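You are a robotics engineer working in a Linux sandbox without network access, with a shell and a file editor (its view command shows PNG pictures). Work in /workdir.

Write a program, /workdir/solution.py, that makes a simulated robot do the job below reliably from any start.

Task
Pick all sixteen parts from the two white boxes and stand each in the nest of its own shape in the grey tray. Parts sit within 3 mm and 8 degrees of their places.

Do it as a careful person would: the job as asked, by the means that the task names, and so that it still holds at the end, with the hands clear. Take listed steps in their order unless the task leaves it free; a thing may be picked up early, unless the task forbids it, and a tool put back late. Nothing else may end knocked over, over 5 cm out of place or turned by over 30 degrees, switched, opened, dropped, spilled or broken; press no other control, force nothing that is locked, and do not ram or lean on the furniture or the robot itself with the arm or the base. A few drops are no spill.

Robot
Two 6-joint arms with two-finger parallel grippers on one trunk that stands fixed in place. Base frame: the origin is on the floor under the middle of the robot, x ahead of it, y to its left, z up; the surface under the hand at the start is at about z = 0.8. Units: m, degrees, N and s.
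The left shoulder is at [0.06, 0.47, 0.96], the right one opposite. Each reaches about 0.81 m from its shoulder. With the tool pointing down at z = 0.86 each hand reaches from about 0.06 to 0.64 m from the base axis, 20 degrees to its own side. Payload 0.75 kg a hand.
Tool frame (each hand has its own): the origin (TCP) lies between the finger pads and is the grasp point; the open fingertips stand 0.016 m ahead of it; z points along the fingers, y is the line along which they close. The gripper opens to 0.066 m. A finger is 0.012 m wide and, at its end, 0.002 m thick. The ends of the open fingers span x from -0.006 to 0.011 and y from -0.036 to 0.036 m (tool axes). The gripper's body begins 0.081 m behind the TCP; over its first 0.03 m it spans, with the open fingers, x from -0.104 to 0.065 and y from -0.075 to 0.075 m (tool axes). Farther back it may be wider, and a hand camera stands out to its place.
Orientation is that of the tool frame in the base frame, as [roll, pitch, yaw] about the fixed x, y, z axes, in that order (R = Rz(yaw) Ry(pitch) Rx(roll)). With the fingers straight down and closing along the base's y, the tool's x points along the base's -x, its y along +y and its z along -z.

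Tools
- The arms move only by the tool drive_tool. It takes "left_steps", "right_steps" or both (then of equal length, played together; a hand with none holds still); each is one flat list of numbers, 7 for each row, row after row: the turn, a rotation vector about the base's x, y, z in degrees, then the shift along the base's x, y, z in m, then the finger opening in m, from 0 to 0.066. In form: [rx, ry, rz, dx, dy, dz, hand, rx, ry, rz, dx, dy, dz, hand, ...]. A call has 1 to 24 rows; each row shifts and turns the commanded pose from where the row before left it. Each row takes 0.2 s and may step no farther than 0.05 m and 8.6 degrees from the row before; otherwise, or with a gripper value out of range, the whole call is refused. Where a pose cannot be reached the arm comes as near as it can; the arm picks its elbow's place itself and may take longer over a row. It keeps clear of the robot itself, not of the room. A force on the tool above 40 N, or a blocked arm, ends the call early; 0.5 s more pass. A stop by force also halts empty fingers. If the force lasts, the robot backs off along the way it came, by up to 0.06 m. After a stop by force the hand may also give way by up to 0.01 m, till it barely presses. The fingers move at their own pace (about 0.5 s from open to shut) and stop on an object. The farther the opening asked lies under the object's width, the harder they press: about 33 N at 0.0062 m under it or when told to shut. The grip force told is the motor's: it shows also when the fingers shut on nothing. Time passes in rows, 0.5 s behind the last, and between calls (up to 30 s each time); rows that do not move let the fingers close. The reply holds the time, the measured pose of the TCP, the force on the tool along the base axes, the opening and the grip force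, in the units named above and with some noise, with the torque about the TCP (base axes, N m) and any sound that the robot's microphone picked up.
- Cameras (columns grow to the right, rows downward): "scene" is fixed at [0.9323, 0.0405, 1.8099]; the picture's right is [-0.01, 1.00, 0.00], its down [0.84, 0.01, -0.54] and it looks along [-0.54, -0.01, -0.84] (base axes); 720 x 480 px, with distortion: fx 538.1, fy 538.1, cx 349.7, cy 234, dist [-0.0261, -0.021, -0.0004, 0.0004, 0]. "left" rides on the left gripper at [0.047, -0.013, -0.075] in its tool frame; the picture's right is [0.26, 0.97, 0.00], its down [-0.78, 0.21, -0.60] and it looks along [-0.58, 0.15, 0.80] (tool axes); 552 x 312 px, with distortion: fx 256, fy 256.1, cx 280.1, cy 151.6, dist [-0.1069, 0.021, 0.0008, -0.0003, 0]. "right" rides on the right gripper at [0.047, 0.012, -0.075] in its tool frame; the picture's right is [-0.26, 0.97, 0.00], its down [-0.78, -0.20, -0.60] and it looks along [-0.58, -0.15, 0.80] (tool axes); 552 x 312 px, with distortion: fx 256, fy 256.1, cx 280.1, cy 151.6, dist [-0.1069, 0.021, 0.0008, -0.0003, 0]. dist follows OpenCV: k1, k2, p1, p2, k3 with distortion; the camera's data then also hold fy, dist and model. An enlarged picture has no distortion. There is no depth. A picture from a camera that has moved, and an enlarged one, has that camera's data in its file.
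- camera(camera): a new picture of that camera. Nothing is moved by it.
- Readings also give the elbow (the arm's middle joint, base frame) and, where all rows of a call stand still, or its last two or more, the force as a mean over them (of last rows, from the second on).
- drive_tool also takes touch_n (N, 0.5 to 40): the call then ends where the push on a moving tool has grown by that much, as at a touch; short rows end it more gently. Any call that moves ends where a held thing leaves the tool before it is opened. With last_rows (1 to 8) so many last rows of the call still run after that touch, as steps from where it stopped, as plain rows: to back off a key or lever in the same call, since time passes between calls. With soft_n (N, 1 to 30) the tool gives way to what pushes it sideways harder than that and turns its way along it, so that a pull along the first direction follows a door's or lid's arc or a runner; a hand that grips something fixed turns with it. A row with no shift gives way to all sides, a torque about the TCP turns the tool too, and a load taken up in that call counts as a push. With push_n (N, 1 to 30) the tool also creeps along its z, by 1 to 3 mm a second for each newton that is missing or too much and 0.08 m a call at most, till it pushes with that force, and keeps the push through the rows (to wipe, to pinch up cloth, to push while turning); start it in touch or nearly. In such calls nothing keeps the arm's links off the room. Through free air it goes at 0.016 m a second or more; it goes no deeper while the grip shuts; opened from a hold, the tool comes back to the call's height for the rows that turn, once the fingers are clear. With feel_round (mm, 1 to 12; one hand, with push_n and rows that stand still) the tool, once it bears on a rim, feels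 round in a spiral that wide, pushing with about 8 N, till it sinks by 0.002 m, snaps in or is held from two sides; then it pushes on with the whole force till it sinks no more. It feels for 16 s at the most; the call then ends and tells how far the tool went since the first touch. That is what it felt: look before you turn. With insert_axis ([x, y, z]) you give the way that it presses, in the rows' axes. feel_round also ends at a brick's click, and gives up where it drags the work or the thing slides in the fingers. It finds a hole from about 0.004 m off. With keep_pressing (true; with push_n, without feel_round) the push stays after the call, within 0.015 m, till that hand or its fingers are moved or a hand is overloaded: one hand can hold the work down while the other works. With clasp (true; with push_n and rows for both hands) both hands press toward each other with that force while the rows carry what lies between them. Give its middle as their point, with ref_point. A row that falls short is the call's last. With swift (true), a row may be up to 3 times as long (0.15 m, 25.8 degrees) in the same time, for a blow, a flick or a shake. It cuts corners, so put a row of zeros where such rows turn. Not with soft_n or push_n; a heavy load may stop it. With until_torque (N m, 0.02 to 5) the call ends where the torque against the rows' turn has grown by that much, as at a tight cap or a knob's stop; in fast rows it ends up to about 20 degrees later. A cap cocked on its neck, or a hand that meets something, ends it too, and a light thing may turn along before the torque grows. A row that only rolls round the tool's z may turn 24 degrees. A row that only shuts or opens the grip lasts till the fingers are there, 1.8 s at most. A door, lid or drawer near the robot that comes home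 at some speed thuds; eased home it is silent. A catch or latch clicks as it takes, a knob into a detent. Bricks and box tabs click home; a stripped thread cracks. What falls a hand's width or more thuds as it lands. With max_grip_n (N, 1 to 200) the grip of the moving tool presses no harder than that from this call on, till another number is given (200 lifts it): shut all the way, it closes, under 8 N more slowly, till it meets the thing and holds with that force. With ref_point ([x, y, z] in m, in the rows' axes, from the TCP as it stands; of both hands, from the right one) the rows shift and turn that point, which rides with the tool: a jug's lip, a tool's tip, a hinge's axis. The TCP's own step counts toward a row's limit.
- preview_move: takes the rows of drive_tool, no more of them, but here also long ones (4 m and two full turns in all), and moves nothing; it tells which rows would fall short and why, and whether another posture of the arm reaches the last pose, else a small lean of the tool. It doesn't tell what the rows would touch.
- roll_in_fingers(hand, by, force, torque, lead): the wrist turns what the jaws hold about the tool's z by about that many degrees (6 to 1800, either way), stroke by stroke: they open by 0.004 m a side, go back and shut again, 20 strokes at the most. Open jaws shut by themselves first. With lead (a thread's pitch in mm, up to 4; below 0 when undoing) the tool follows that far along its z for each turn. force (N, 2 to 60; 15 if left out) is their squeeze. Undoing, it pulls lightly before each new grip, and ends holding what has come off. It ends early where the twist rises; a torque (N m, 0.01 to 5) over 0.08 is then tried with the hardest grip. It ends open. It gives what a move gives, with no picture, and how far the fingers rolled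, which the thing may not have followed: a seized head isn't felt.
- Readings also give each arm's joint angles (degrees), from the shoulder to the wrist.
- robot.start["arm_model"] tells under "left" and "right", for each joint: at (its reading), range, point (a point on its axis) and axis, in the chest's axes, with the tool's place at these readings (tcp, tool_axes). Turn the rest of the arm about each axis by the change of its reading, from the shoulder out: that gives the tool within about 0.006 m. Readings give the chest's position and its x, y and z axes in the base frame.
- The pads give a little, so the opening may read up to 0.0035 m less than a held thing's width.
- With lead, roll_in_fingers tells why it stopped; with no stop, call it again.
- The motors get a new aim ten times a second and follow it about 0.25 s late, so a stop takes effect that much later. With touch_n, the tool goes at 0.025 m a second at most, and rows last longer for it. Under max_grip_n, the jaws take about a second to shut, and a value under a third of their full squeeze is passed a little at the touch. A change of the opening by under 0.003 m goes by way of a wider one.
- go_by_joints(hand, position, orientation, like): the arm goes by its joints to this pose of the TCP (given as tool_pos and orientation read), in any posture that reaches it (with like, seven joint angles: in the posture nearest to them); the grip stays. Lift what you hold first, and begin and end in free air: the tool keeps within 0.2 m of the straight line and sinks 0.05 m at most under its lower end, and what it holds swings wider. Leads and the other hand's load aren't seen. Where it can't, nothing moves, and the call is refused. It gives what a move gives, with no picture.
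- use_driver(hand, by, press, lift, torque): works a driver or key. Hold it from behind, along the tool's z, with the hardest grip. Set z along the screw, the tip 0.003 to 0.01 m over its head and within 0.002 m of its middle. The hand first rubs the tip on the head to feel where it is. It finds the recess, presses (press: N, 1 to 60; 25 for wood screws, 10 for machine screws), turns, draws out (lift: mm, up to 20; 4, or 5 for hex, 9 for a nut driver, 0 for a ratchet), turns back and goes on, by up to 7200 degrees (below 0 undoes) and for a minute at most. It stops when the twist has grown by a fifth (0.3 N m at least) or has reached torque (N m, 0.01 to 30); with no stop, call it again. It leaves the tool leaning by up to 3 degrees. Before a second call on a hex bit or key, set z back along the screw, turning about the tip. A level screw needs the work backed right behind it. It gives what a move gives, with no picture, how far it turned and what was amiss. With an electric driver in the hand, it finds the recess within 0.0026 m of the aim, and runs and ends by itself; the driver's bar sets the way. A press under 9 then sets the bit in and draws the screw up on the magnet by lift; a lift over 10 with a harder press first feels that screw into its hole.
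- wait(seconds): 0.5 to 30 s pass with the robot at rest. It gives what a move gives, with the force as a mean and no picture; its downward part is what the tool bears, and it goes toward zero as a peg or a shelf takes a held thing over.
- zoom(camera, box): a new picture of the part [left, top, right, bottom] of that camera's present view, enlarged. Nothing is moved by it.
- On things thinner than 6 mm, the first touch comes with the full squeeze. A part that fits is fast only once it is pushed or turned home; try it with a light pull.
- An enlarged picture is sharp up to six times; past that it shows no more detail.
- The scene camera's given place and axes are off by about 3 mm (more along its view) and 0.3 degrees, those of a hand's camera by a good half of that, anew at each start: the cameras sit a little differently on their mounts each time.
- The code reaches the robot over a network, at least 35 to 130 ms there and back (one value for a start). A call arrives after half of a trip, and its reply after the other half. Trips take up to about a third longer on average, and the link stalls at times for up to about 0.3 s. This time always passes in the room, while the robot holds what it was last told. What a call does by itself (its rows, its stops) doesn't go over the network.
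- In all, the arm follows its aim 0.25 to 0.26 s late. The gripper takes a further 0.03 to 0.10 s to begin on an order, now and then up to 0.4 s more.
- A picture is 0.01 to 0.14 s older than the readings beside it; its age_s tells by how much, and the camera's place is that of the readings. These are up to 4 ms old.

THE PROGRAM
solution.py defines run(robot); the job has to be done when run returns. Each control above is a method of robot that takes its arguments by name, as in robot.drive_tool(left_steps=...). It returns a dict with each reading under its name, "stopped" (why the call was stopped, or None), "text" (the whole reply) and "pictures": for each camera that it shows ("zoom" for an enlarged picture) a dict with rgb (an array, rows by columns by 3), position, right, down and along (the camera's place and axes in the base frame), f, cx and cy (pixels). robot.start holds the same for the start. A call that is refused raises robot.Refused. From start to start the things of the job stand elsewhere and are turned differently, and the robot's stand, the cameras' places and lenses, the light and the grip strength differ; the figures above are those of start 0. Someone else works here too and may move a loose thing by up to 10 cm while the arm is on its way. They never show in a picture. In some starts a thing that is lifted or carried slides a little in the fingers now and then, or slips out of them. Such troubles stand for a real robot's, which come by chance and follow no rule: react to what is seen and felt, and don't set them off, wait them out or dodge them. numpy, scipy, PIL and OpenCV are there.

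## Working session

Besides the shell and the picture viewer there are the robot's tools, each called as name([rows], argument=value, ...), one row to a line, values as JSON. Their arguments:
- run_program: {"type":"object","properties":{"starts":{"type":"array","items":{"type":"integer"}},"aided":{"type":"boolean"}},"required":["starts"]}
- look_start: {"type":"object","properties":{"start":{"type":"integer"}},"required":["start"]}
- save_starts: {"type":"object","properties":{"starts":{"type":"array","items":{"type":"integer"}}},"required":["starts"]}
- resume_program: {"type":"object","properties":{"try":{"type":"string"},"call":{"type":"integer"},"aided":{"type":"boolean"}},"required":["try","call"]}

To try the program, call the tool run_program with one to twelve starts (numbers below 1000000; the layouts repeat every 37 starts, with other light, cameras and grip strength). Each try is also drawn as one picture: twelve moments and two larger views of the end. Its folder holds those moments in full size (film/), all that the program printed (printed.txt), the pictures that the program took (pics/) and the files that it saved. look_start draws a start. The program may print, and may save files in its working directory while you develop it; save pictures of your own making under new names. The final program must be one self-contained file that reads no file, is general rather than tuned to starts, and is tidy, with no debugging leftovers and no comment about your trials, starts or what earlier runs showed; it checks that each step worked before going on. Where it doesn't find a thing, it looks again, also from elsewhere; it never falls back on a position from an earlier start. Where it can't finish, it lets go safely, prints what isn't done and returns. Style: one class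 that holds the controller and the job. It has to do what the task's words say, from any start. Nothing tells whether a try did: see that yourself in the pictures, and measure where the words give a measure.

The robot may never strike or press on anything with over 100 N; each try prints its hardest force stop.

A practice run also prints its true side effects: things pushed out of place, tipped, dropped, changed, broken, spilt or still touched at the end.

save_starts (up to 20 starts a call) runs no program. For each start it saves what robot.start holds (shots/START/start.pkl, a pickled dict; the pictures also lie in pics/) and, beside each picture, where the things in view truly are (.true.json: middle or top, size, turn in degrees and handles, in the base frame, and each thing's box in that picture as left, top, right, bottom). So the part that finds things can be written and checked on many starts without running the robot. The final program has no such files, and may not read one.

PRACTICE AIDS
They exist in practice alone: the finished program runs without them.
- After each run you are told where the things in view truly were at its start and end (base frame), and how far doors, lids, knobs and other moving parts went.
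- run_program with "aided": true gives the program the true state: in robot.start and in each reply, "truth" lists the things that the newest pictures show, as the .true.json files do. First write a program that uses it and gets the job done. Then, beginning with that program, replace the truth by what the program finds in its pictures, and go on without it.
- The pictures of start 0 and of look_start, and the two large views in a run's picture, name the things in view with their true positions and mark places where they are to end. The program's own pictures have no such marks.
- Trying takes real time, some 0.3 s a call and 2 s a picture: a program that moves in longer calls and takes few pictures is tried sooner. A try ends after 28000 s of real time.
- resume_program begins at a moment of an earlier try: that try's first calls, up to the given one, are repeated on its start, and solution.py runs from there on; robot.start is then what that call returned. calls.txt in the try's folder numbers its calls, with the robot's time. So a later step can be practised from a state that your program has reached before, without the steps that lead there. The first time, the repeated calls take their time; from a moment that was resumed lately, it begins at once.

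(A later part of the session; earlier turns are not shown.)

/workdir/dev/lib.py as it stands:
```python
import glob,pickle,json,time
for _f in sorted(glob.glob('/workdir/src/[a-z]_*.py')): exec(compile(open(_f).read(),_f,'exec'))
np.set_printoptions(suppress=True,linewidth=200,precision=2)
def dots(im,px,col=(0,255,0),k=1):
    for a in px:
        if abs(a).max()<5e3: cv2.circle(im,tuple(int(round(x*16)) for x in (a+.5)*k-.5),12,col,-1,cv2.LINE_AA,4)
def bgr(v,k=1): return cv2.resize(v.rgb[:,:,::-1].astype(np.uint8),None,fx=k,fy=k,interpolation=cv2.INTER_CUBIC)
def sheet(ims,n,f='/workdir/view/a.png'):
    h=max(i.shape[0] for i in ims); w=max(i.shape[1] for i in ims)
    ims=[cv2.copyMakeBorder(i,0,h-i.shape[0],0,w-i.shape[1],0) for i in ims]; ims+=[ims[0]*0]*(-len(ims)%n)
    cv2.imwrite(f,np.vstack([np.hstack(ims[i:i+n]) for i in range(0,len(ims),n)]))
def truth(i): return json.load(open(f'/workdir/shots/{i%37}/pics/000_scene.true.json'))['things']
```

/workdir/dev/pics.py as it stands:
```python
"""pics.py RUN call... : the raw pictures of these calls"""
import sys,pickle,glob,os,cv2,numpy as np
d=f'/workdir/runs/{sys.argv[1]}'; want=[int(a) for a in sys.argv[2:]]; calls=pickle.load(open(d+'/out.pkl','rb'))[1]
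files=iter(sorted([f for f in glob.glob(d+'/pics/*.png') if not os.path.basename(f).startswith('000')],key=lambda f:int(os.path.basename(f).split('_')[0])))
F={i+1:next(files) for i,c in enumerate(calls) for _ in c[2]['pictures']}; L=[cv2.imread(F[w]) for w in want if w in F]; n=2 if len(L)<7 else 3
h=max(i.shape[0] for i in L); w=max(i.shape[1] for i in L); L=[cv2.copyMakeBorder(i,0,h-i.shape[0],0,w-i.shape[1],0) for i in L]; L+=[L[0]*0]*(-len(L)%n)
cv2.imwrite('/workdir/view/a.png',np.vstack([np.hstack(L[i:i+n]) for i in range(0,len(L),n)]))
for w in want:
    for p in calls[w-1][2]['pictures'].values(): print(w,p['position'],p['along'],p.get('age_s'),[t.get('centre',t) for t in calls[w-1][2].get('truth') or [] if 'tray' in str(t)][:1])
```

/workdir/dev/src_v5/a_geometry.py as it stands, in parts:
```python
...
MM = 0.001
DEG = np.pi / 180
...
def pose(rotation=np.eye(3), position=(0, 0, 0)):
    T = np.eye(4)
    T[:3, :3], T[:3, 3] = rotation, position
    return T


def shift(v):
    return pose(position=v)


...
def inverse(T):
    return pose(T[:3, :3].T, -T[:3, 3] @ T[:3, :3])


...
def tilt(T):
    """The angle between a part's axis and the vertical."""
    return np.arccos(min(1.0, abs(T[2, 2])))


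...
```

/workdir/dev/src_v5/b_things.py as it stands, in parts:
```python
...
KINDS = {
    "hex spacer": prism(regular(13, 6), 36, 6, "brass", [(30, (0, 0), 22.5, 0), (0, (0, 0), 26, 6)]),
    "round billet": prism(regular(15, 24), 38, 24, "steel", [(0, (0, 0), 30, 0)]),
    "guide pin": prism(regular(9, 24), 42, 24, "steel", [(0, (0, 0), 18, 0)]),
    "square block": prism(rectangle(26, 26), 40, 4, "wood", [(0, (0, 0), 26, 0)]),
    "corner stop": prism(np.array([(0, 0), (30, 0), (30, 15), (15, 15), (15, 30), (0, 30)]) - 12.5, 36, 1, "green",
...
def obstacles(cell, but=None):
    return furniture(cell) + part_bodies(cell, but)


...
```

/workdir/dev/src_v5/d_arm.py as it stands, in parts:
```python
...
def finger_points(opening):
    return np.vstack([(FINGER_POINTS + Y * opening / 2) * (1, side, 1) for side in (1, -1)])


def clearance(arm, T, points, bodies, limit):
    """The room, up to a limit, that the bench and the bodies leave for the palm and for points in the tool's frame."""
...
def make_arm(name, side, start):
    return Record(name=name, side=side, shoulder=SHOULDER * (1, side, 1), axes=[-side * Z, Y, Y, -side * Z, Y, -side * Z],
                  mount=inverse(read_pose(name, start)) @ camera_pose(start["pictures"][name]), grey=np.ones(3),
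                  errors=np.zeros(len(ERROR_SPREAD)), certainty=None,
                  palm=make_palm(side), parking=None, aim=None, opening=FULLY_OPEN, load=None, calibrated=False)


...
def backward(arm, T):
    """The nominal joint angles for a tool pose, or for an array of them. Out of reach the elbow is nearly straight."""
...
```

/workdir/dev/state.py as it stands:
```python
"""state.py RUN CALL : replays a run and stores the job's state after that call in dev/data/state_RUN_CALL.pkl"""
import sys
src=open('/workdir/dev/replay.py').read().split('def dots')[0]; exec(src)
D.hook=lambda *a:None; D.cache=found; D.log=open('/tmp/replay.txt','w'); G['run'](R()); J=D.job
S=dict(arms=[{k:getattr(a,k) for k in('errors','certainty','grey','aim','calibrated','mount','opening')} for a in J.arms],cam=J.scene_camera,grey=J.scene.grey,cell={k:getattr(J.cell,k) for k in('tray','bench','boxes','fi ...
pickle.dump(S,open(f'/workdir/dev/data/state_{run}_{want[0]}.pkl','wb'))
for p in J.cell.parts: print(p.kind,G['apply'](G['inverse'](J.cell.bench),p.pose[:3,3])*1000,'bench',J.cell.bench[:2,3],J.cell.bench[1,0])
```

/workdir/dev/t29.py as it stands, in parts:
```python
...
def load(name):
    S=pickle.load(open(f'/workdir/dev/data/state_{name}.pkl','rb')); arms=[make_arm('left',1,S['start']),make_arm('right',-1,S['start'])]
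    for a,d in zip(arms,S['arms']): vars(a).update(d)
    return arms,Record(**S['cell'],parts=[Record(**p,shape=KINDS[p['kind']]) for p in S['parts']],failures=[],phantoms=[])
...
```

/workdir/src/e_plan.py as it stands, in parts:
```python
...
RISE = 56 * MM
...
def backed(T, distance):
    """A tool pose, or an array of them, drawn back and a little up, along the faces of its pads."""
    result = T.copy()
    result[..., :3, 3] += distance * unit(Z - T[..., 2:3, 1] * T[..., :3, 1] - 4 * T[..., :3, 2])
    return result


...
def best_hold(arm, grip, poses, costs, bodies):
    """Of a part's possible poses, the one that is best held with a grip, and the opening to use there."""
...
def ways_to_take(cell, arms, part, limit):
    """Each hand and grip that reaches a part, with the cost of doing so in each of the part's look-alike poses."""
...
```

```bash
cd /workdir && (time OMP_NUM_THREADS=1 python3 dev/state.py 031_start1005 463) 2>&1 | tail -8; cat dev/t15.py | head -40; ls dev/data | head -80 | tr '\n' ' '
```

```text
Looking again, because the right arm was stopped (stopped in row 10 (right hand): the held thing left the tool; the commanded pose is now the measured one).
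pusher head [376.1 316.   22. ] bench [ 0.3 -0.7] 0.005300432974591723

real	0m50.231s
user	0m49.696s
sys	0m0.132s
# planner test on true layouts
from lib import *
import sys
def cell_of(i):
    tr=truth(i); t=tr[0]; T=shift(np.r_[t['centre'][:2],TRAY_Z])@turn(Z*(t['yaw']+90)*DEG)
    s=pickle.load(open(f'shots/{i}/start.pkl','rb')); v=make_view(s['pictures']['scene'],camera_pose(s['pictures']['scene']))
    B=spot_outline(v,BENCH_EDGES,shift(np.r_[T[:2,3]-[.16,.59],.8]),.12); B=shift(np.r_[np.round((B[:2,3]-[.26,-.63])/.05)*.05+[.26,-.63],.8])
    bx=[spot_outline(v,BOX_EDGES,B@shift([.15,y,0]),.015) for y in(.28,.905)]
    P=[Record(kind=t['name'],shape=KINDS[t['name']],pose=shift(t['centre'])@turn(Z*t['yaw']*DEG)@turn(Y*t['tilt']*DEG)@shift({'feed cam':(-.0045,0,0),'corner stop':(-.0025,-.0025,0)}.get(t['name'],(0,0,0)))) for t in tr if t['name'] in KINDS]
    return s,Record(tray=T,bench=B,boxes=bx,parts=P,filled=set(),failures=[],phantoms=[])
if __name__=='__main__':
  for i in map(int,sys.argv[1:]):
    s,cell=cell_of(i); arms=[make_arm('left',1,s),make_arm('right',-1,s)]; t0=time.time(); out=[]
    for k in range(40):
        m=cell.parts and (plan_next(cell,arms,cell.parts,nests_in_the_way(cell,arms)) or out.append('|') or plan_next(cell,arms,cell.parts,set()))
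        if not m: break
        if m.drag is not None: m.cost=99; m.grip.cost=0; out.append(f'DRAG{(m.drag/MM).round()}')
        L=[round(tilt(e.pose@m.grip.pose)/DEG) for e in(m.start,m.end)]
        out.append(m.arm.name[0]+(f"[{m.part.kind[:4]}>{m.nest} g{m.grip.cost:.0f} {m.start.cost:.0f}+{m.end.cost:.0f} {L[0]}/{L[1]}]" if m.cost>34 else "*"*(m.nest is None)+f'{m.cost:.0f}'))
        if m.nest is None: m.part.pose=m.end.pose
        else: cell.filled.add(m.nest); cell.parts=[p for p in cell.parts if p is not m.part]
    print(i,*out,'LEFT' if cell.parts else '',*[p.kind for p in cell.parts],f'{time.time()-t0:.0f}s',flush=True)
013_start0.pkl 013_start2.pkl 013_start3.pkl 013_start7.pkl 013_start8.pkl 013_start9.pkl 014_start11.pkl 014_start12.pkl 014_start35.pkl state_016_start21_772.pkl state_016_start23_461.pkl state_016_start30_603.pkl state_016_start30_604.pkl state_019_start58_525.pkl state_020_start56_77.pkl state_031_start1005_463.pkl 
```

```bash
cd /workdir && cat dev/lib.py | head -30; cat > dev/t50.py <<'EOF'
from lib import *
import sys
def state(name):
    S=pickle.load(open(f'/workdir/dev/data/state_{name}.pkl','rb')); s=S['start']
    arms=[make_arm('left',1,s),make_arm('right',-1,s)]
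    for a,d in zip(arms,S['arms']): vars(a).update(d)
    cell=Record(**S['cell'],failures=[],phantoms=[],parts=[Record(**p,shape=KINDS[p['kind']]) for p in S['parts']])
    return arms,cell
if __name__=='__main__':
  arms,cell=state('031_start1005_463'); p=cell.parts[0]; B=obstacles(cell,p)
  np.set_printoptions(precision=3)
  print(inverse(cell.bench)@p.pose, cell.bench[:3,3], (inverse(cell.bench)@shift(arms[1].shoulder))[:3,3])
  W=ways_to_take(cell,arms,p,np.inf); out=[]
  for w in W:
    h=best_hold(w.arm,w.grip,w.poses,w.costs,B)
    if h.cost<np.inf:
        T=h.pose@w.grip.pose; out.append((h.cost,w.costs[h.index],w.grip.cost,w.grip.width,w.grip.firm,h.opening,tilt(T)/DEG,T[:3,2],backward(w.arm,T)/DEG))
  np.set_printoptions(precision=2)
  for o in sorted(out,key=lambda o:o[0])[:15]: print(*[np.round(x,3) for x in o])
  for w in W:
    if w.grip.cost<6:
      for i in range(len(w.poses)):
        if w.costs[i]<30:
          T=w.poses[i]@w.grip.pose; pts=finger_points(w.grip.width+9*MM)
          r=[min(clearance(w.arm,P,pts,[b],20*MM) for P in (T,backed(T,RISE),shift(Z*RISE)@T)) for b in B]
          r0=[clearance(w.arm,T,pts,[b],20*MM) for b in B]
          r1=[clearance(w.arm,backed(T,RISE),pts,[b],20*MM) for b in B]
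          print(round(w.costs[i]),w.grip.width,T[:3,2],T[:3,0],[(j,round(r0[j]/MM),round(r1[j]/MM),round(x/MM)) for j,x in enumerate(r) if x<5*MM])
EOF
cd dev && cd .. && PYTHONPATH=dev OMP_NUM_THREADS=1 python3 dev/t50.py
```

```text
import glob,pickle,json,time
for _f in sorted(glob.glob('/workdir/src/[a-z]_*.py')): exec(compile(open(_f).read(),_f,'exec'))
np.set_printoptions(suppress=True,linewidth=200,precision=2)
def dots(im,px,col=(0,255,0),k=1):
    for a in px:
        if abs(a).max()<5e3: cv2.circle(im,tuple(int(round(x*16)) for x in (a+.5)*k-.5),12,col,-1,cv2.LINE_AA,4)
def bgr(v,k=1): return cv2.resize(v.rgb[:,:,::-1].astype(np.uint8),None,fx=k,fy=k,interpolation=cv2.INTER_CUBIC)
def sheet(ims,n,f='/workdir/view/a.png'):
    h=max(i.shape[0] for i in ims); w=max(i.shape[1] for i in ims)
    ims=[cv2.copyMakeBorder(i,0,h-i.shape[0],0,w-i.shape[1],0) for i in ims]; ims+=[ims[0]*0]*(-len(ims)%n)
    cv2.imwrite(f,np.vstack([np.hstack(ims[i:i+n]) for i in range(0,len(ims),n)]))
def truth(i): return json.load(open(f'/workdir/shots/{i%37}/pics/000_scene.true.json'))['things']Traceback (most recent call last):
  File "/workdir/dev/t50.py", line 1, in <module>
    from lib import *
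  File "/workdir/dev/lib.py", line 2, in <module>
    for _f in sorted(glob.glob('/workdir/src/[a-z]_*.py')): exec(compile(open(_f).read(),_f,'exec'))
                                                            ~~~~^^^^^^^^^^^^^^^^^^^^^^^^^^^^^^^^^^^^
  File "/workdir/src/a_geometry.py", line 10, in <module>
    import cv2
ModuleNotFoundError: No module named 'cv2'
```

```bash
cd /workdir && OMP_NUM_THREADS=1 python3 dev/t50.py
```

```text
[[ 0.963 -0.269 -0.     0.376]
 [ 0.269  0.963 -0.     0.316]
 [ 0.     0.     1.     0.022]
 [ 0.     0.     0.     1.   ]] [ 0.255 -0.685  0.8  ] [-0.193  0.216  0.16 ]Traceback (most recent call last):
    return bound(*args, **kwds)
numpy._core._exceptions._UFuncOutputCastingError: Cannot cast ufunc 'multiply' output from dtype('float64') to dtype('bool') with casting rule 'same_kind'

During handling of the above exception, another exception occurred:

Traceback (most recent call last):
  File "/workdir/dev/t50.py", line 19, in <module>
    for o in sorted(out,key=lambda o:o[0])[:15]: print(*[np.round(x,3) for x in o])
                                                         ~~~~~~~~^^^^^
numpy._core._exceptions._UFuncOutputCastingError: Cannot cast ufunc 'multiply' output from dtype('float64') to dtype('bool') with casting rule 'same_kind'
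```

```bash
cd /workdir && sed -i 's/w.grip.firm,h.opening/int(w.grip.firm),h.opening/' dev/t50.py && OMP_NUM_THREADS=1 python3 dev/t50.py
```

```text
[[ 0.963 -0.269 -0.     0.376]
 [ 0.269  0.963 -0.     0.316]
 [ 0.     0.     1.     0.022]
 [ 0.     0.     0.     1.   ]] [ 0.255 -0.685  0.8  ] [-0.193  0.216  0.16 ]
35.154 31.801 16.5 0.04 1 0.054 52.5 [ 0.77 -0.19 -0.61] [ 19.22  34.26  99.73 -92.96  25.85 115.08]
36.898 36.794 21.5 0.04 1 0.054 52.5 [ 0.77 -0.19 -0.61] [ 19.45  33.58 100.43 -92.85  26.02 115.13]
37.346 37.346 30.329 0.037 0 0.051 37.5 [ 0.53 -0.3  -0.79] [  19.96   37.84   84.23  -44.95   40.59 -100.41]
39.409 37.033 30.329 0.033 0 0.047 37.5 [ 0.44 -0.42 -0.79] [ 22.04  42.82  74.66 -43.33  54.21 -90.29]
40.389 40.389 30.5 0.037 0 0.051 45.0 [ 0.62 -0.34 -0.71] [ 21.49  37.68  87.91 -60.14  39.03  94.22]
41.896 40.233 30.5 0.033 0 0.047 45.0 [ 0.51 -0.49 -0.71] [ 23.77  43.11  77.32 -54.06  53.98  99.11]
42.343 42.343 35.329 0.037 0 0.051 37.5 [ 0.53 -0.3  -0.79] [  20.18   37.24   84.64  -44.84   40.84 -100.4 ]
43.879 43.879 30.5 0.033 0 0.047 52.5 [ 0.57 -0.55 -0.61] [ 25.7   44.17  79.79 -64.71  55.42 109.05]
44.008 43.497 30.5 0.026 0 0.04 52.5 [ 0.41 -0.68 -0.61] [ 26.7   51.96  64.11 -56.63  71.33 109.  ]
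44.53 44.53 30.5 0.037 0 0.051 52.5 [ 0.69 -0.39 -0.61] [ 23.24  38.34  91.53 -76.01  40.31 110.14]
45.383 45.383 35.5 0.037 0 0.051 45.0 [ 0.62 -0.34 -0.71] [ 21.76  37.08  88.41 -60.01  39.27  94.25]
45.845 31.531 21.5 0.04 1 0.054 45.0 [ 0.69 -0.17 -0.71] [ 18.14  33.2   95.9  -65.54  24.46  87.45]
46.89 45.228 35.5 0.033 0 0.047 45.0 [ 0.51 -0.49 -0.71] [ 24.07  42.63  77.63 -53.93  54.29  99.13]
47.778 36.154 31.0 0.037 0 0.051 30.0 [ 0.44 -0.24 -0.87] [  18.01   38.9    78.8   -31.04   45.24 -114.06]
48.038 48.038 30.5 0.033 0 0.047 60.0 [ 0.62 -0.6  -0.5 ] [ 27.38  45.97  81.42 -74.35  58.5  117.94]
14 0.016 [ 0.19 -0.68 -0.71] [-0.19  0.68 -0.71] [(30, -8, 16, -9), (31, -9, 18, -9)]
11 0.016 [ 0.17 -0.59 -0.79] [-0.22  0.76 -0.61] [(26, 20, 20, 4), (27, 20, 8, 3), (29, 19, 15, 3), (30, -14, 3, -15), (31, -10, 20, -10)]
9 0.016 [ 0.14 -0.48 -0.87] [-0.24  0.83 -0.5 ] [(26, 20, 8, 2), (27, 20, 5, 2), (29, 15, 7, 0), (30, -19, -10, -19), (31, -10, 20, -10)]
6 0.016 [ 0.11 -0.37 -0.92] [-0.25  0.89 -0.38] [(26, 20, 2, 1), (27, 20, 2, 2), (29, 10, -2, -2), (30, -18, -19, -19), (31, -8, 16, -8)]
4 0.016 [ 0.07 -0.25 -0.97] [-0.27  0.93 -0.26] [(14, -5, 20, -5), (15, -5, 0, -7), (26, 20, 2, 2), (27, 14, 7, 3), (28, 6, 6, 3), (29, 6, -1, -1), (30, -10, -16, -16), (31, -3, 18, -3)]
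9 0.016 [ 0.07 -0.25 -0.97] [-0.27  0.93 -0.26] [(14, -3, 20, -3), (15, -6, 1, -6), (26, 20, 1, 1), (27, 13, 4, 4), (28, 7, 6, 3), (29, 5, -5, -5), (30, -10, -17, -17), (31, 0, 20, 0)]
3 0.016 [ 0.04 -0.13 -0.99] [-0.27  0.95 -0.13] [(14, -17, 20, -17), (15, -10, -10, -10), (27, 0, 0, -2), (28, 0, -1, -2), (29, 2, -1, -1), (30, 3, -1, -1)]
4 0.016 [-0.04  0.13 -0.99] [ 0.27 -0.95 -0.13] [(16, -5, 14, -5), (26, -11, -11, -11), (27, -11, -11, -11), (28, 12, 9, 5)]
8 0.016 [ 0.04 -0.13 -0.99] [-0.27  0.95 -0.13] [(14, -19, 20, -19), (15, -10, -9, -10), (27, 0, 0, -2), (28, 0, -1, -2), (29, 4, -2, -2), (30, 2, -2, -2)]
3 0.016 [ 0. -0. -1.] [-0.27  0.96 -0.  ] [(14, -24, 15, -24), (15, -10, -10, -10), (16, 1, 20, 1), (26, -4, -4, -4), (27, -7, -7, -7), (28, 0, 0, 0)]
3 0.016 [ 0. -0. -1.] [ 0.27 -0.96  0.  ] [(16, 3, 20, 3), (26, -1, -1, -1), (27, -6, -6, -6), (28, -1, -1, -1)]
8 0.016 [ 0. -0. -1.] [-0.27  0.96 -0.  ] [(14, -22, 19, -22), (15, -10, -10, -10), (16, 5, 20, 5), (26, -4, -4, -4), (27, -7, -7, -7), (28, 0, 0, 0)]
8 0.016 [ 0. -0. -1.] [ 0.27 -0.96  0.  ] [(16, 3, 20, 3), (26, -1, -1, -1), (27, -6, -6, -6), (28, -1, -1, -1)]
3 0.016 [ 0.04 -0.13 -0.99] [ 0.27 -0.95  0.13] [(27, 1, 1, -1), (28, 1, 1, -1), (29, 2, -3, -3), (30, -2, -6, -6), (31, 2, 20, 2)]
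8 0.016 [ 0.04 -0.13 -0.99] [ 0.27 -0.95  0.13] [(27, 1, 1, -1), (28, 1, 1, -1), (29, 2, -6, -6), (30, -2, -6, -6), (31, 4, 20, 4)]
5 0.016 [ 0.07 -0.25 -0.97] [ 0.27 -0.93  0.26] [(28, 7, 7, 4), (29, 7, -1, -1), (30, -12, -17, -17), (31, -4, 18, -4)]
8 0.016 [ 0.11 -0.37 -0.92] [ 0.25 -0.89  0.38] [(29, 13, -2, -2), (30, -19, -19, -19), (31, -9, 18, -9)]
9 0.016 [ 0.14 -0.48 -0.87] [ 0.24 -0.83  0.5 ] [(29, 17, 12, -1), (30, -18, -6, -18), (31, -10, 20, -10)]
11 0.016 [ 0.17 -0.59 -0.79] [ 0.22 -0.76  0.61] [(5, 1, 20, 1), (30, -14, 6, -15), (31, -10, 19, -10)]
12 0.016 [ 0.19 -0.68 -0.71] [ 0.19 -0.68  0.71] [(5, -20, 20, -20), (30, -6, 16, -9), (31, -7, 18, -7)]
18 0.016 [ 0.19 -0.68 -0.71] [ 0.19 -0.68  0.71] [(5, -17, 20, -17), (30, -4, 19, -6), (31, -5, 19, -5)]
7 0.036000000000000004 [ 0.48  0.14 -0.87] [-0.83 -0.24 -0.5 ] [(10, -15, -2, -15), (18, -9, 5, -9), (26, 20, 17, -5), (27, 20, 17, -5), (28, 18, 13, -8), (29, 10, 12, -2)]
4 0.036000000000000004 [ 0.37  0.11 -0.92] [-0.89 -0.25 -0.38] [(10, -6, -3, -6), (16, 1, 20, 1), (18, -5, 0, -5), (26, 20, -6, -6), (27, 20, -6, -20), (28, 8, -5, -19), (29, 1, -3, -5)]
1 0.036000000000000004 [ 0.25  0.07 -0.97] [-0.93 -0.27 -0.26] [(16, -5, 17, -5), (26, 20, 2, 2), (27, 20, -12, -12), (28, 18, -14, -14), (29, 5, -5, -5)]
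6 0.036000000000000004 [ 0.25  0.07 -0.97] [-0.93 -0.27 -0.26] [(16, -4, 19, -4), (26, 20, -2, -2), (27, 20, -16, -16), (28, 15, -18, -18), (29, 5, -5, -5)]
1 0.036000000000000004 [ 0.13  0.04 -0.99] [-0.95 -0.27 -0.13] [(16, -14, 10, -14), (27, 20, 0, 0), (28, 20, -9, -9), (29, 8, -5, -5)]
6 0.036000000000000004 [ 0.13  0.04 -0.99] [-0.95 -0.27 -0.13] [(16, -14, 12, -14), (27, 20, -4, -4), (28, 20, -13, -13), (29, 8, -5, -5)]
3 0.036000000000000004 [ 0. -0. -1.] [-0.96 -0.27 -0.  ] [(3, 5, 20, 5), (13, 3, 20, 3), (15, 17, 3, 3), (16, -17, 8, -17), (26, -4, -4, -4), (27, -9, -9, -9), (28, -3, -3, -3), (29, 6, 0, 0)]
```

```bash
cd /workdir && dev/L 031_start1005 574 604 | cut -c1-200; sed -n 575,586p runs/031_start1005/calls.txt | cut -c1-250; cat src/c_vision.py | sed -n '/^def match_part/,$p'
```

```text
[574 SURVEY tray [428.8 -88.3] filled 15 pushe 629,-367 t0 s80 MISSING []
[574 MOVE right pusher head [ 629. -367.] nest None w 0 cost 12.49 1.59 lean [38, 38] q5 [-2, 6]
[575 travel [-1.3 -1.9 0.4 0.6 -0. -0. ]
[576 part 83 [ 2. 0.9 -0.1 0. -0. -0. ]
[577 steer [-0.9 0.8 -0.1 0.1 -0.1 -0.4]
[578 part 84 [-0.5 0.2 -0.2 0. -0. -0. ]
[579 steer [ 0.6 2.6 1.3 0.3 -0.3 0.2]
[580 steer [-0.1 1.8 0.7 -0.2 0. 0.2]
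[581 DRAG [ 0.7 0.1 -0.2 -0.1 -0. -0.5] [3.7, 2.7, -1.8]
[582 steer [ 0.8 0.3 0.1 0. -0.2 0. ]
[584 steer [-0.4 -1.4 -1. -0.1 0.1 0.1]
[585 FAIL see_part the pusher head is not where it was seen 0
[587 travel [ 0.3 0.3 -0.2 -0.2 -0.2 -0. ]
[590 outline [ 401.9 -410.6] [-1.6 -1.3 -0. ] 164
[591 outline [399.1 222. ] [-2.1 0.1 -0. ] 164
[591 seated 0 corner stop True 85 [-0.4 -0.2 0.3]
[591 seated 1 guide pin True 77 [-0.7 -0.3 0.4]
[591 seated 2 hex spacer True 70 [-0.5 -0.5 -0.3]
[591 seated 4 clamp wedge True 0/92 [-0.4 0.7 -0.4]
[591 seated 5 round billet True 85 [-0.6 0.1 0.9]
[591 seated 6 square block True 86 [-0.2 -0.5 -0. ]
[591 seated 7 square block True 87 [-0.5 -0.6 0.6]
[591 seated 8 round billet True 84 [ 0.4 0.2 -2.5]
[591 seated 9 guide pin True 80 [ 0.2 -0.8 4.9]
[591 seated 10 hex spacer True 77 [-0.1 0.2 0.2]
[591 seated 11 feed cam True 85 [-0.7 0.1 0.7]
[591 seated 12 corner stop True 89 [-0.6 -0.9 0.1]
[591 seated 13 hex spacer True 67 [-0.6 -0.2 -0.4]
[591 seated 14 clamp wedge True 89 [0.7 0.6 0.2]
[591 seated 15 feed cam True 91 [ 0.2 -0.3 -1.2]
[603 SURVEY tray [428.8 -88.3] filled 15 pushe 544,-582 t0 s67 MISSING []
[604 travel [ 0.6 -1.4 0.1 0.1 0.1 0.2]
575 894.0 s drive_tool
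576 894.0 s camera
577 895.9 s drive_tool
578 895.9 s camera
579 897.5 s drive_tool
580 898.3 s drive_tool
581 903.0 s drive_tool
582 904.4 s drive_tool
583 905.4 s drive_tool
584 907.1 s drive_tool
585 907.1 s camera
586 908.3 s wait
def match_part(view, shape, guesses, window, spread, screens=(), keep=3, prior=None, pivot=None):
    """Search round each guessed pose and refine the best few: gives the fit that explains most."""
    trials = []
    for T in guesses:
        size = pixel_size(view, T[:3, 3])
        step = max(2, round(1.2 * MM / size))
        line = np.arange(-round(window / size / step), round(window / size / step) + 1) * step
        moves = grid(line, line)
        _, evidence = part_scores(view, shape, T, moves, 1.6 * step, screens)
        trials.append((evidence.max(), T, moves[evidence.argmax()], step))
    best = Record(score=0, evidence=0, pose=guesses[0])
    for evidence, guess, move, step in sorted(trials, key=lambda trial: -trial[0])[:keep]:
        if evidence == 0:
            break
        across = view.camera[:3, :2].T * MM
        rates = project(view, guess[:3, 3] + across) - project(view, guess[:3, 3])
        T = shift(move @ np.linalg.inv(rates) @ across) @ guess
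        T = fit(view, lambda P: visible_edges(view, shape, P, screens)[0], T, spread,
                (2 * step, 1.5 * step, 1.5 * step, 2.5, 2, 2), prior, pivot)
        (score,), (evidence,) = part_scores(view, shape, T, STILL, max(2.2, 0.7 * step), screens)
        if evidence > best.evidence:
            best = Record(score=score, evidence=evidence, pose=T)
    return best


def top_view(view, image, low, high, z, step):
    """An image of a view redrawn as seen from above at height z; rows run along x."""
    xs, ys = np.arange(low[0], high[0], step), np.arange(low[1], high[1], step)
    return sample(image, project(view, grid(xs, ys, [z])).reshape(len(xs), len(ys), 2))


def spot_tray(view):
    """The tray's rough pose, from its pattern of nests."""
    low, high, step, half = np.array([0.0, -0.6]), np.array([0.95, 0.6]), 2.5 * MM, 80
    light = top_view(view, np.log(np.float32(view.rgb).mean(2) + 8), low, high, TRAY_Z, step)
    marks = np.minimum(abs(light - cv2.medianBlur((light * 40).astype(np.uint8), 25) / np.float32(40)), 0.4)
    best = (-1, None)
    for angle in np.arange(0, 360, 3) * DEG:
        pattern, plate = np.zeros((2, 2 * half + 1, 2 * half + 1), np.float32)
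        for image, outlines in ((pattern, MOUTHS), (plate, [at_height(rectangle(*TRAY_SIZE[:2] - 12 * MM), 0)])):
            corners = [np.rint(16 * (apply(turn(Z * angle), o)[:, 1::-1] / step + half)).astype(np.int32) for o in outlines]
            cv2.fillPoly(image, corners, 1, shift=4)
        kernel = pattern / pattern.sum() - (plate - pattern) / (plate - pattern).sum()
        _, score, _, (column, row) = cv2.minMaxLoc(cv2.matchTemplate(marks, kernel, cv2.TM_CCORR))
        if score > best[0]:
            best = score, shift(np.r_[low + (np.array([row, column]) + half) * step, TRAY_Z]) @ turn(Z * angle)
    return best[1]


def spot_outline(view, edges, guess, reach, angles=(0,)):
    """Slide a level outline over the bench round a guess, to where it matches best."""
    size = pixel_size(view, guess[:3, 3])
    line = np.arange(-reach, reach + size, 1.5 * size)
    offsets = grid(line, line, [0])
    best = (-1, guess)
    for angle in angles:
        T = guess @ turn(Z * angle)
        points, _, normals = image_edges(view, T, edges)
        scores = np.concatenate([edge_support(view, project(view, points + row[:, None]), normals, STILL, 2.0)
                                 for row in np.split(offsets, len(line))]) - 0.02 * np.linalg.norm(offsets, axis=1) / reach
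        if scores.max() > best[0]:
            best = scores.max(), shift(offsets[scores.argmax()]) @ T
    return fit(view, lambda _: edges, best[1], LEVEL, (3, 2, 2))


def nest_edges(view, tray, screens):
    """The edges of the nests that show in a view."""
    points = apply(tray, NEST_EDGES[:, 0])
    shown = np.flatnonzero(in_picture(view, project(view, points)))
    return NEST_EDGES[shown[~hidden(points[shown], view.camera[:3, 3], screens, 1.5 * MM)]]


def tray_support(view, tray, screens):
    """How many points on the nests' edges should show, and the share of them that do."""
    edges = nest_edges(view, tray, screens)
    return len(edges), edge_support(view, *image_edges(view, tray, edges)[1:])[0] if len(edges) else 0


def search_tray(view, guess, screens, window, least):
    """The tray's pose in a view whose camera may be some degrees off, or None unless a least share of it shows."""
    edges = nest_edges(view, guess, screens)
    if len(edges) < 60:
        return None
    pivot = apply(guess, edges[:, 0]).mean(0)
    line = np.arange(-window, window + 1, 4)
    moves, trials = grid(line, line), []
    for yaw, lift in grid(np.array([-6, -3, 0, 3, 6]) * DEG, np.array([-20, -10, 0, 10, 20]) * MM):
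        T = motion(np.r_[Z * lift, Z * yaw], pivot) @ guess
        scores = edge_support(view, *image_edges(view, T, edges[::2])[1:], moves, 7)
        rates = project(view, pivot + MM * np.array([X, Y])) - project(view, pivot)
        trials.append((scores.max(), shift(np.r_[moves[scores.argmax()] @ np.linalg.inv(rates) * MM, 0]) @ T))
    fits = [fit(view, lambda P: nest_edges(view, P, screens), T, UNBOUND, (12, 9, 6, 4, 3, 2.5, 2.5), pivot=pivot, signed=True)
            for _, T in sorted(trials, key=lambda trial: -trial[0])[:5]]
    best = max(fits, key=lambda T: tray_support(view, T, screens)[1])
    count, support = tray_support(view, best, screens)
    return best if count >= 60 and support > least else None


def tray_tint(view, tray, screens):
    points = apply(tray, grid([-0.028, 0.028], np.linspace(-0.15, 0.15, 60), [0]))
    pixels = project(view, points[~hidden(points, view.camera[:3, 3], screens, 2 * MM)])
    tint = np.median(sample(np.float32(view.rgb), pixels[in_picture(view, pixels)][None])[0], 0)
    return tint / tint.mean()


def sighted_at(view, shape, T, z):
    """Slide a part along the line of sight until its lowest point is at a height."""
    ray = T[:3, 3] - view.camera[:3, 3]
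    return shift(ray * (z - lowest(shape, T)) / ray[2]) @ T


def grounded(cell, view, shape, T):
    """Slide a part along the line of sight until it rests on a surface, in a nest or on seated parts."""
    for z in (TRAY_Z, BENCH_Z + 6 * MM, BENCH_Z + BOX_FLOOR, BENCH_Z):
        if floor_height(cell, sighted_at(view, shape, T, z)[:3, 3]) > z - 0.5 * MM:
            break
    if z == TRAY_Z:
        hollows = placed(cell.tray, [hollow for nest, hollow in enumerate(NEST_HOLLOWS) if nest not in cell.filled])
        others = part_bodies(cell)
        for rise in np.arange(-NEST_DEPTH, 19 * MM if tilt(T) > 30 * DEG else MM, 2 * MM):
            points = apply(sighted_at(view, shape, T, z + rise), shape.skin)
            in_tray = (points[:, 2] < z - MM) & (distances(points, hollows, 3 * MM) > 2 * MM)
            if not in_tray.any() and distances(points, others, MM).min() > -2 * MM:
                return sighted_at(view, shape, T, z + rise)
    return sighted_at(view, shape, T, z)


def settle_part(view, shape, T, screens):
    """The fits that a rough pose may stand for: level, tilted or both."""
    free = match_part(view, shape, [T], 0, LOOSE, screens)
    free.evidence *= 0.87
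    if tilt(free.pose) > 25 * DEG and tilt(T) > DEG:
        return [free]
    upright = motion(np.r_[0, 0, 0, aligning(free.pose[:3, 2] * np.sign(free.pose[2, 2]), Z)], free.pose[:3, 3]) @ free.pose
    level = match_part(view, shape, [T if tilt(T) < DEG else upright], 0, LEVEL, screens)
    return [level] if tilt(free.pose) < 6 * DEG else [level, free]


def is_possible(cell, view, shape, T, bodies):
    """Whether a part at this pose is on the bench, clear of other things and of the sight of other parts."""
    floor = floor_height(cell, T[:3, 3]) + MM
    core = np.maximum(apply(T, shape.skin * 0.6), (-np.inf, -np.inf, floor))
    if not on_bench(cell, T[:3, 3]) or distances(core, bodies, MM).min() <= 0:
        return False
    tops = np.reshape([P[:3, 3] + Z * other.height * 0.45 for other, P in known_parts(cell)], (-1, 3))
    return (distances(apply(inverse(cell.bench), np.r_[T[:2, 3], floor][None]), BENCH_BODIES, MM)[0] > -4 * MM
            and not hidden(tops, view.camera[:3, 3], placed(T, shape.bodies), -2 * MM).any())


def nests_showing(view, tray, bodies, margin):
    """The share of the nests' edges behind some bodies that the picture shows all the same."""
    behind = NEST_EDGES[hidden(apply(tray, NEST_EDGES[:, 0]), view.camera[:3, 3], bodies, margin)]
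    return edge_support(view, *image_edges(view, tray, behind)[1:])[0] if len(behind) > 3 else 0


def credit(cell, view, shape, match, T, screens):
    """How far a match at a pose can be believed.

    A leaning part needs something to lean on, and a part on the tray hides the nests behind it.
    """
    score = match.score + BIAS.get(shape.colour, (0, -0.04))[int(tilt(T) > DEG)]
    if DEG < tilt(T) < 75 * DEG and distances(apply(T, shape.skin), screens, 9 * MM).min() > 6 * MM:
        score -= 0.1
    if shape.colour in ("steel", "black"):
        score -= 0.35 * nests_showing(view, cell.tray, placed(T, shape.bodies), 2 * MM)
    return score


def novelty(view, shape, match, screens):
    """Further credit for what an earlier picture did not show, since it cannot be furniture."""
    earlier = part_scores(view.before, shape, match.pose, STILL, 2.2, screens)[0][0] if view.before else 1
    return 0.3 * max(match.score - earlier - 0.15, 0)


def spot_parts(cell, view, kind, rotations, bodies):
    """Sightings of one kind of part near the view's seed points; the bodies may hide some of it."""
    shape = KINDS[kind]
    blur = 7 * MM / pixel_size(view, view.seeds.mean(0))
    tinted = sample(cv2.GaussianBlur(colour_map(view, shape.colour), (0, 0), blur), project(view, view.seeds)[None])[0] > 0.1
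    found = []
    for seed in view.seeds[tinted & (distances(view.seeds, bodies, MM) > -5 * MM)]:
        screens = [body for body in bodies + view.fingers if hidden(seed[None], view.camera[:3, 3], [body], 45 * MM)[0]]
        guesses = [sighted_at(view, shape, shift(seed) @ R, floor_height(cell, seed)) for R in rotations]
        match = match_part(view, shape, guesses, 0.6 * SEED_STEP, LEVEL if tilt(rotations[0]) < DEG else LOOSE, screens)
        if match.score < 0.4:
            continue
        for settled in settle_part(view, shape, grounded(cell, view, shape, match.pose), screens):
            T = grounded(cell, view, shape, settled.pose)
            if settled.score > 0.45 and is_possible(cell, view, shape, T, bodies):
                new = novelty(view, shape, settled, screens)
                found.append(Record(kind=kind, shape=shape, pose=T, ray=unit(T[:3, 3] - view.camera[:3, 3]), novelty=new,
                                    score=credit(cell, view, shape, settled, T, screens) + new, evidence=settled.evidence))
    return found


def likeliest(cell, sightings, least):
    """The best sightings that do not overlap, as many of each kind as there are empty nests."""
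    def near(part, others, reach):
        return [other for other in others if np.linalg.norm((part.pose - other.pose)[:3, 3]) < reach]

    def belief(part):
        refuted = sum(other.kind == part.kind for other in near(part, cell.phantoms, 18 * MM))
        return part.score - refuted * (0.08 if tilt(part.pose) < DEG else 0.14)

    parts, sightings = [], [part for part in sightings if belief(part) > least]
    for part in sorted(sightings, key=belief, reverse=True):
        outdone = any(other.kind == part.kind and other.evidence > part.evidence and other.score > part.score - 0.1
                      for other in near(part, sightings, 18 * MM))
        if not outdone and part.kind in missing_kinds(cell, parts) and not near(part, parts, 18 * MM):
            parts.append(part)
    return parts


def find_parts(cell, views):
    """The loose parts that the views show. Parts that are not found standing are sought in other attitudes."""
    sightings = []
    for manner, step in (("standing", 15), ("lying", 15), ("leaning", 20), ("anyhow", 25)):
        cell.parts = [part for part in likeliest(cell, sightings, SURE) if part.score - 1.5 * part.novelty > SURE]
        wanted, bodies = {kind: attitudes(KINDS[kind], manner, step * DEG) for kind in missing_kinds(cell, cell.parts)}, obstacles(cell)
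        for view in views:
            sightings += [part for kind, rotations in wanted.items() for part in spot_parts(cell, view, kind, rotations, bodies)]
            for searched in (view, view.before or view):
                searched.maps.clear()  # they take much memory
    return likeliest(cell, sightings, 0.58)


def emptiness(view, tray, nest):
    """How much, from 0 to 1, the picture shows of what a part in this nest would hide."""
    return nests_showing(view, tray, placed(seat(tray, nest), KINDS[NESTS[nest][0]].bodies), -1.5 * MM)


def is_seated(view, tray, nest):
    """Whether the picture shows a nest's part standing in it."""
    shape, place = KINDS[NESTS[nest][0]], seat(tray, nest)
    match = match_part(view, shape, [place], 2 * MM, LEVEL, view.fingers + placed(tray, [TRAY_BODY]), prior=place)
    off, askew = np.linalg.norm(difference(nearest_twin(shape, match.pose, place), place).reshape(2, 3), axis=1)
    return match.score > 0.38 + 0.3 * emptiness(view, tray, nest) and off < 3.5 * MM and askew < 8 * DEG
```

```bash
cd /workdir && dev/P 031_start1005 560 604; OMP_NUM_THREADS=1 python3 dev/pics.py 031_start1005 571 600 576 578 585
```

```text
560z 561z 562z 563z 564z 565z 566z 567z 568z 569z 570z 571z 572z 573z 574z 576r 578r 585r 588s 589z 590z 591z 592z 593z 594z 595z 596z 597z 598z 599z 600z 601z 602z 603z
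571 [1.3561 0.2834 1.7749] [-0.7414 -0.2808 -0.6095] 0.029 []
600 [1.3561 0.2834 1.7749] [-0.7414 -0.2808 -0.6095] 0.045 []
576 [ 0.5355 -0.3214  0.9544] [ 0.8926  0.049  -0.4483] 0.033 []
578 [ 0.5549 -0.3307  0.9256] [ 0.893   0.0433 -0.4479] 0.047 []
585 [ 0.4916 -0.3165  0.9572] [ 0.8925  0.0479 -0.4485] 0.024 []
```

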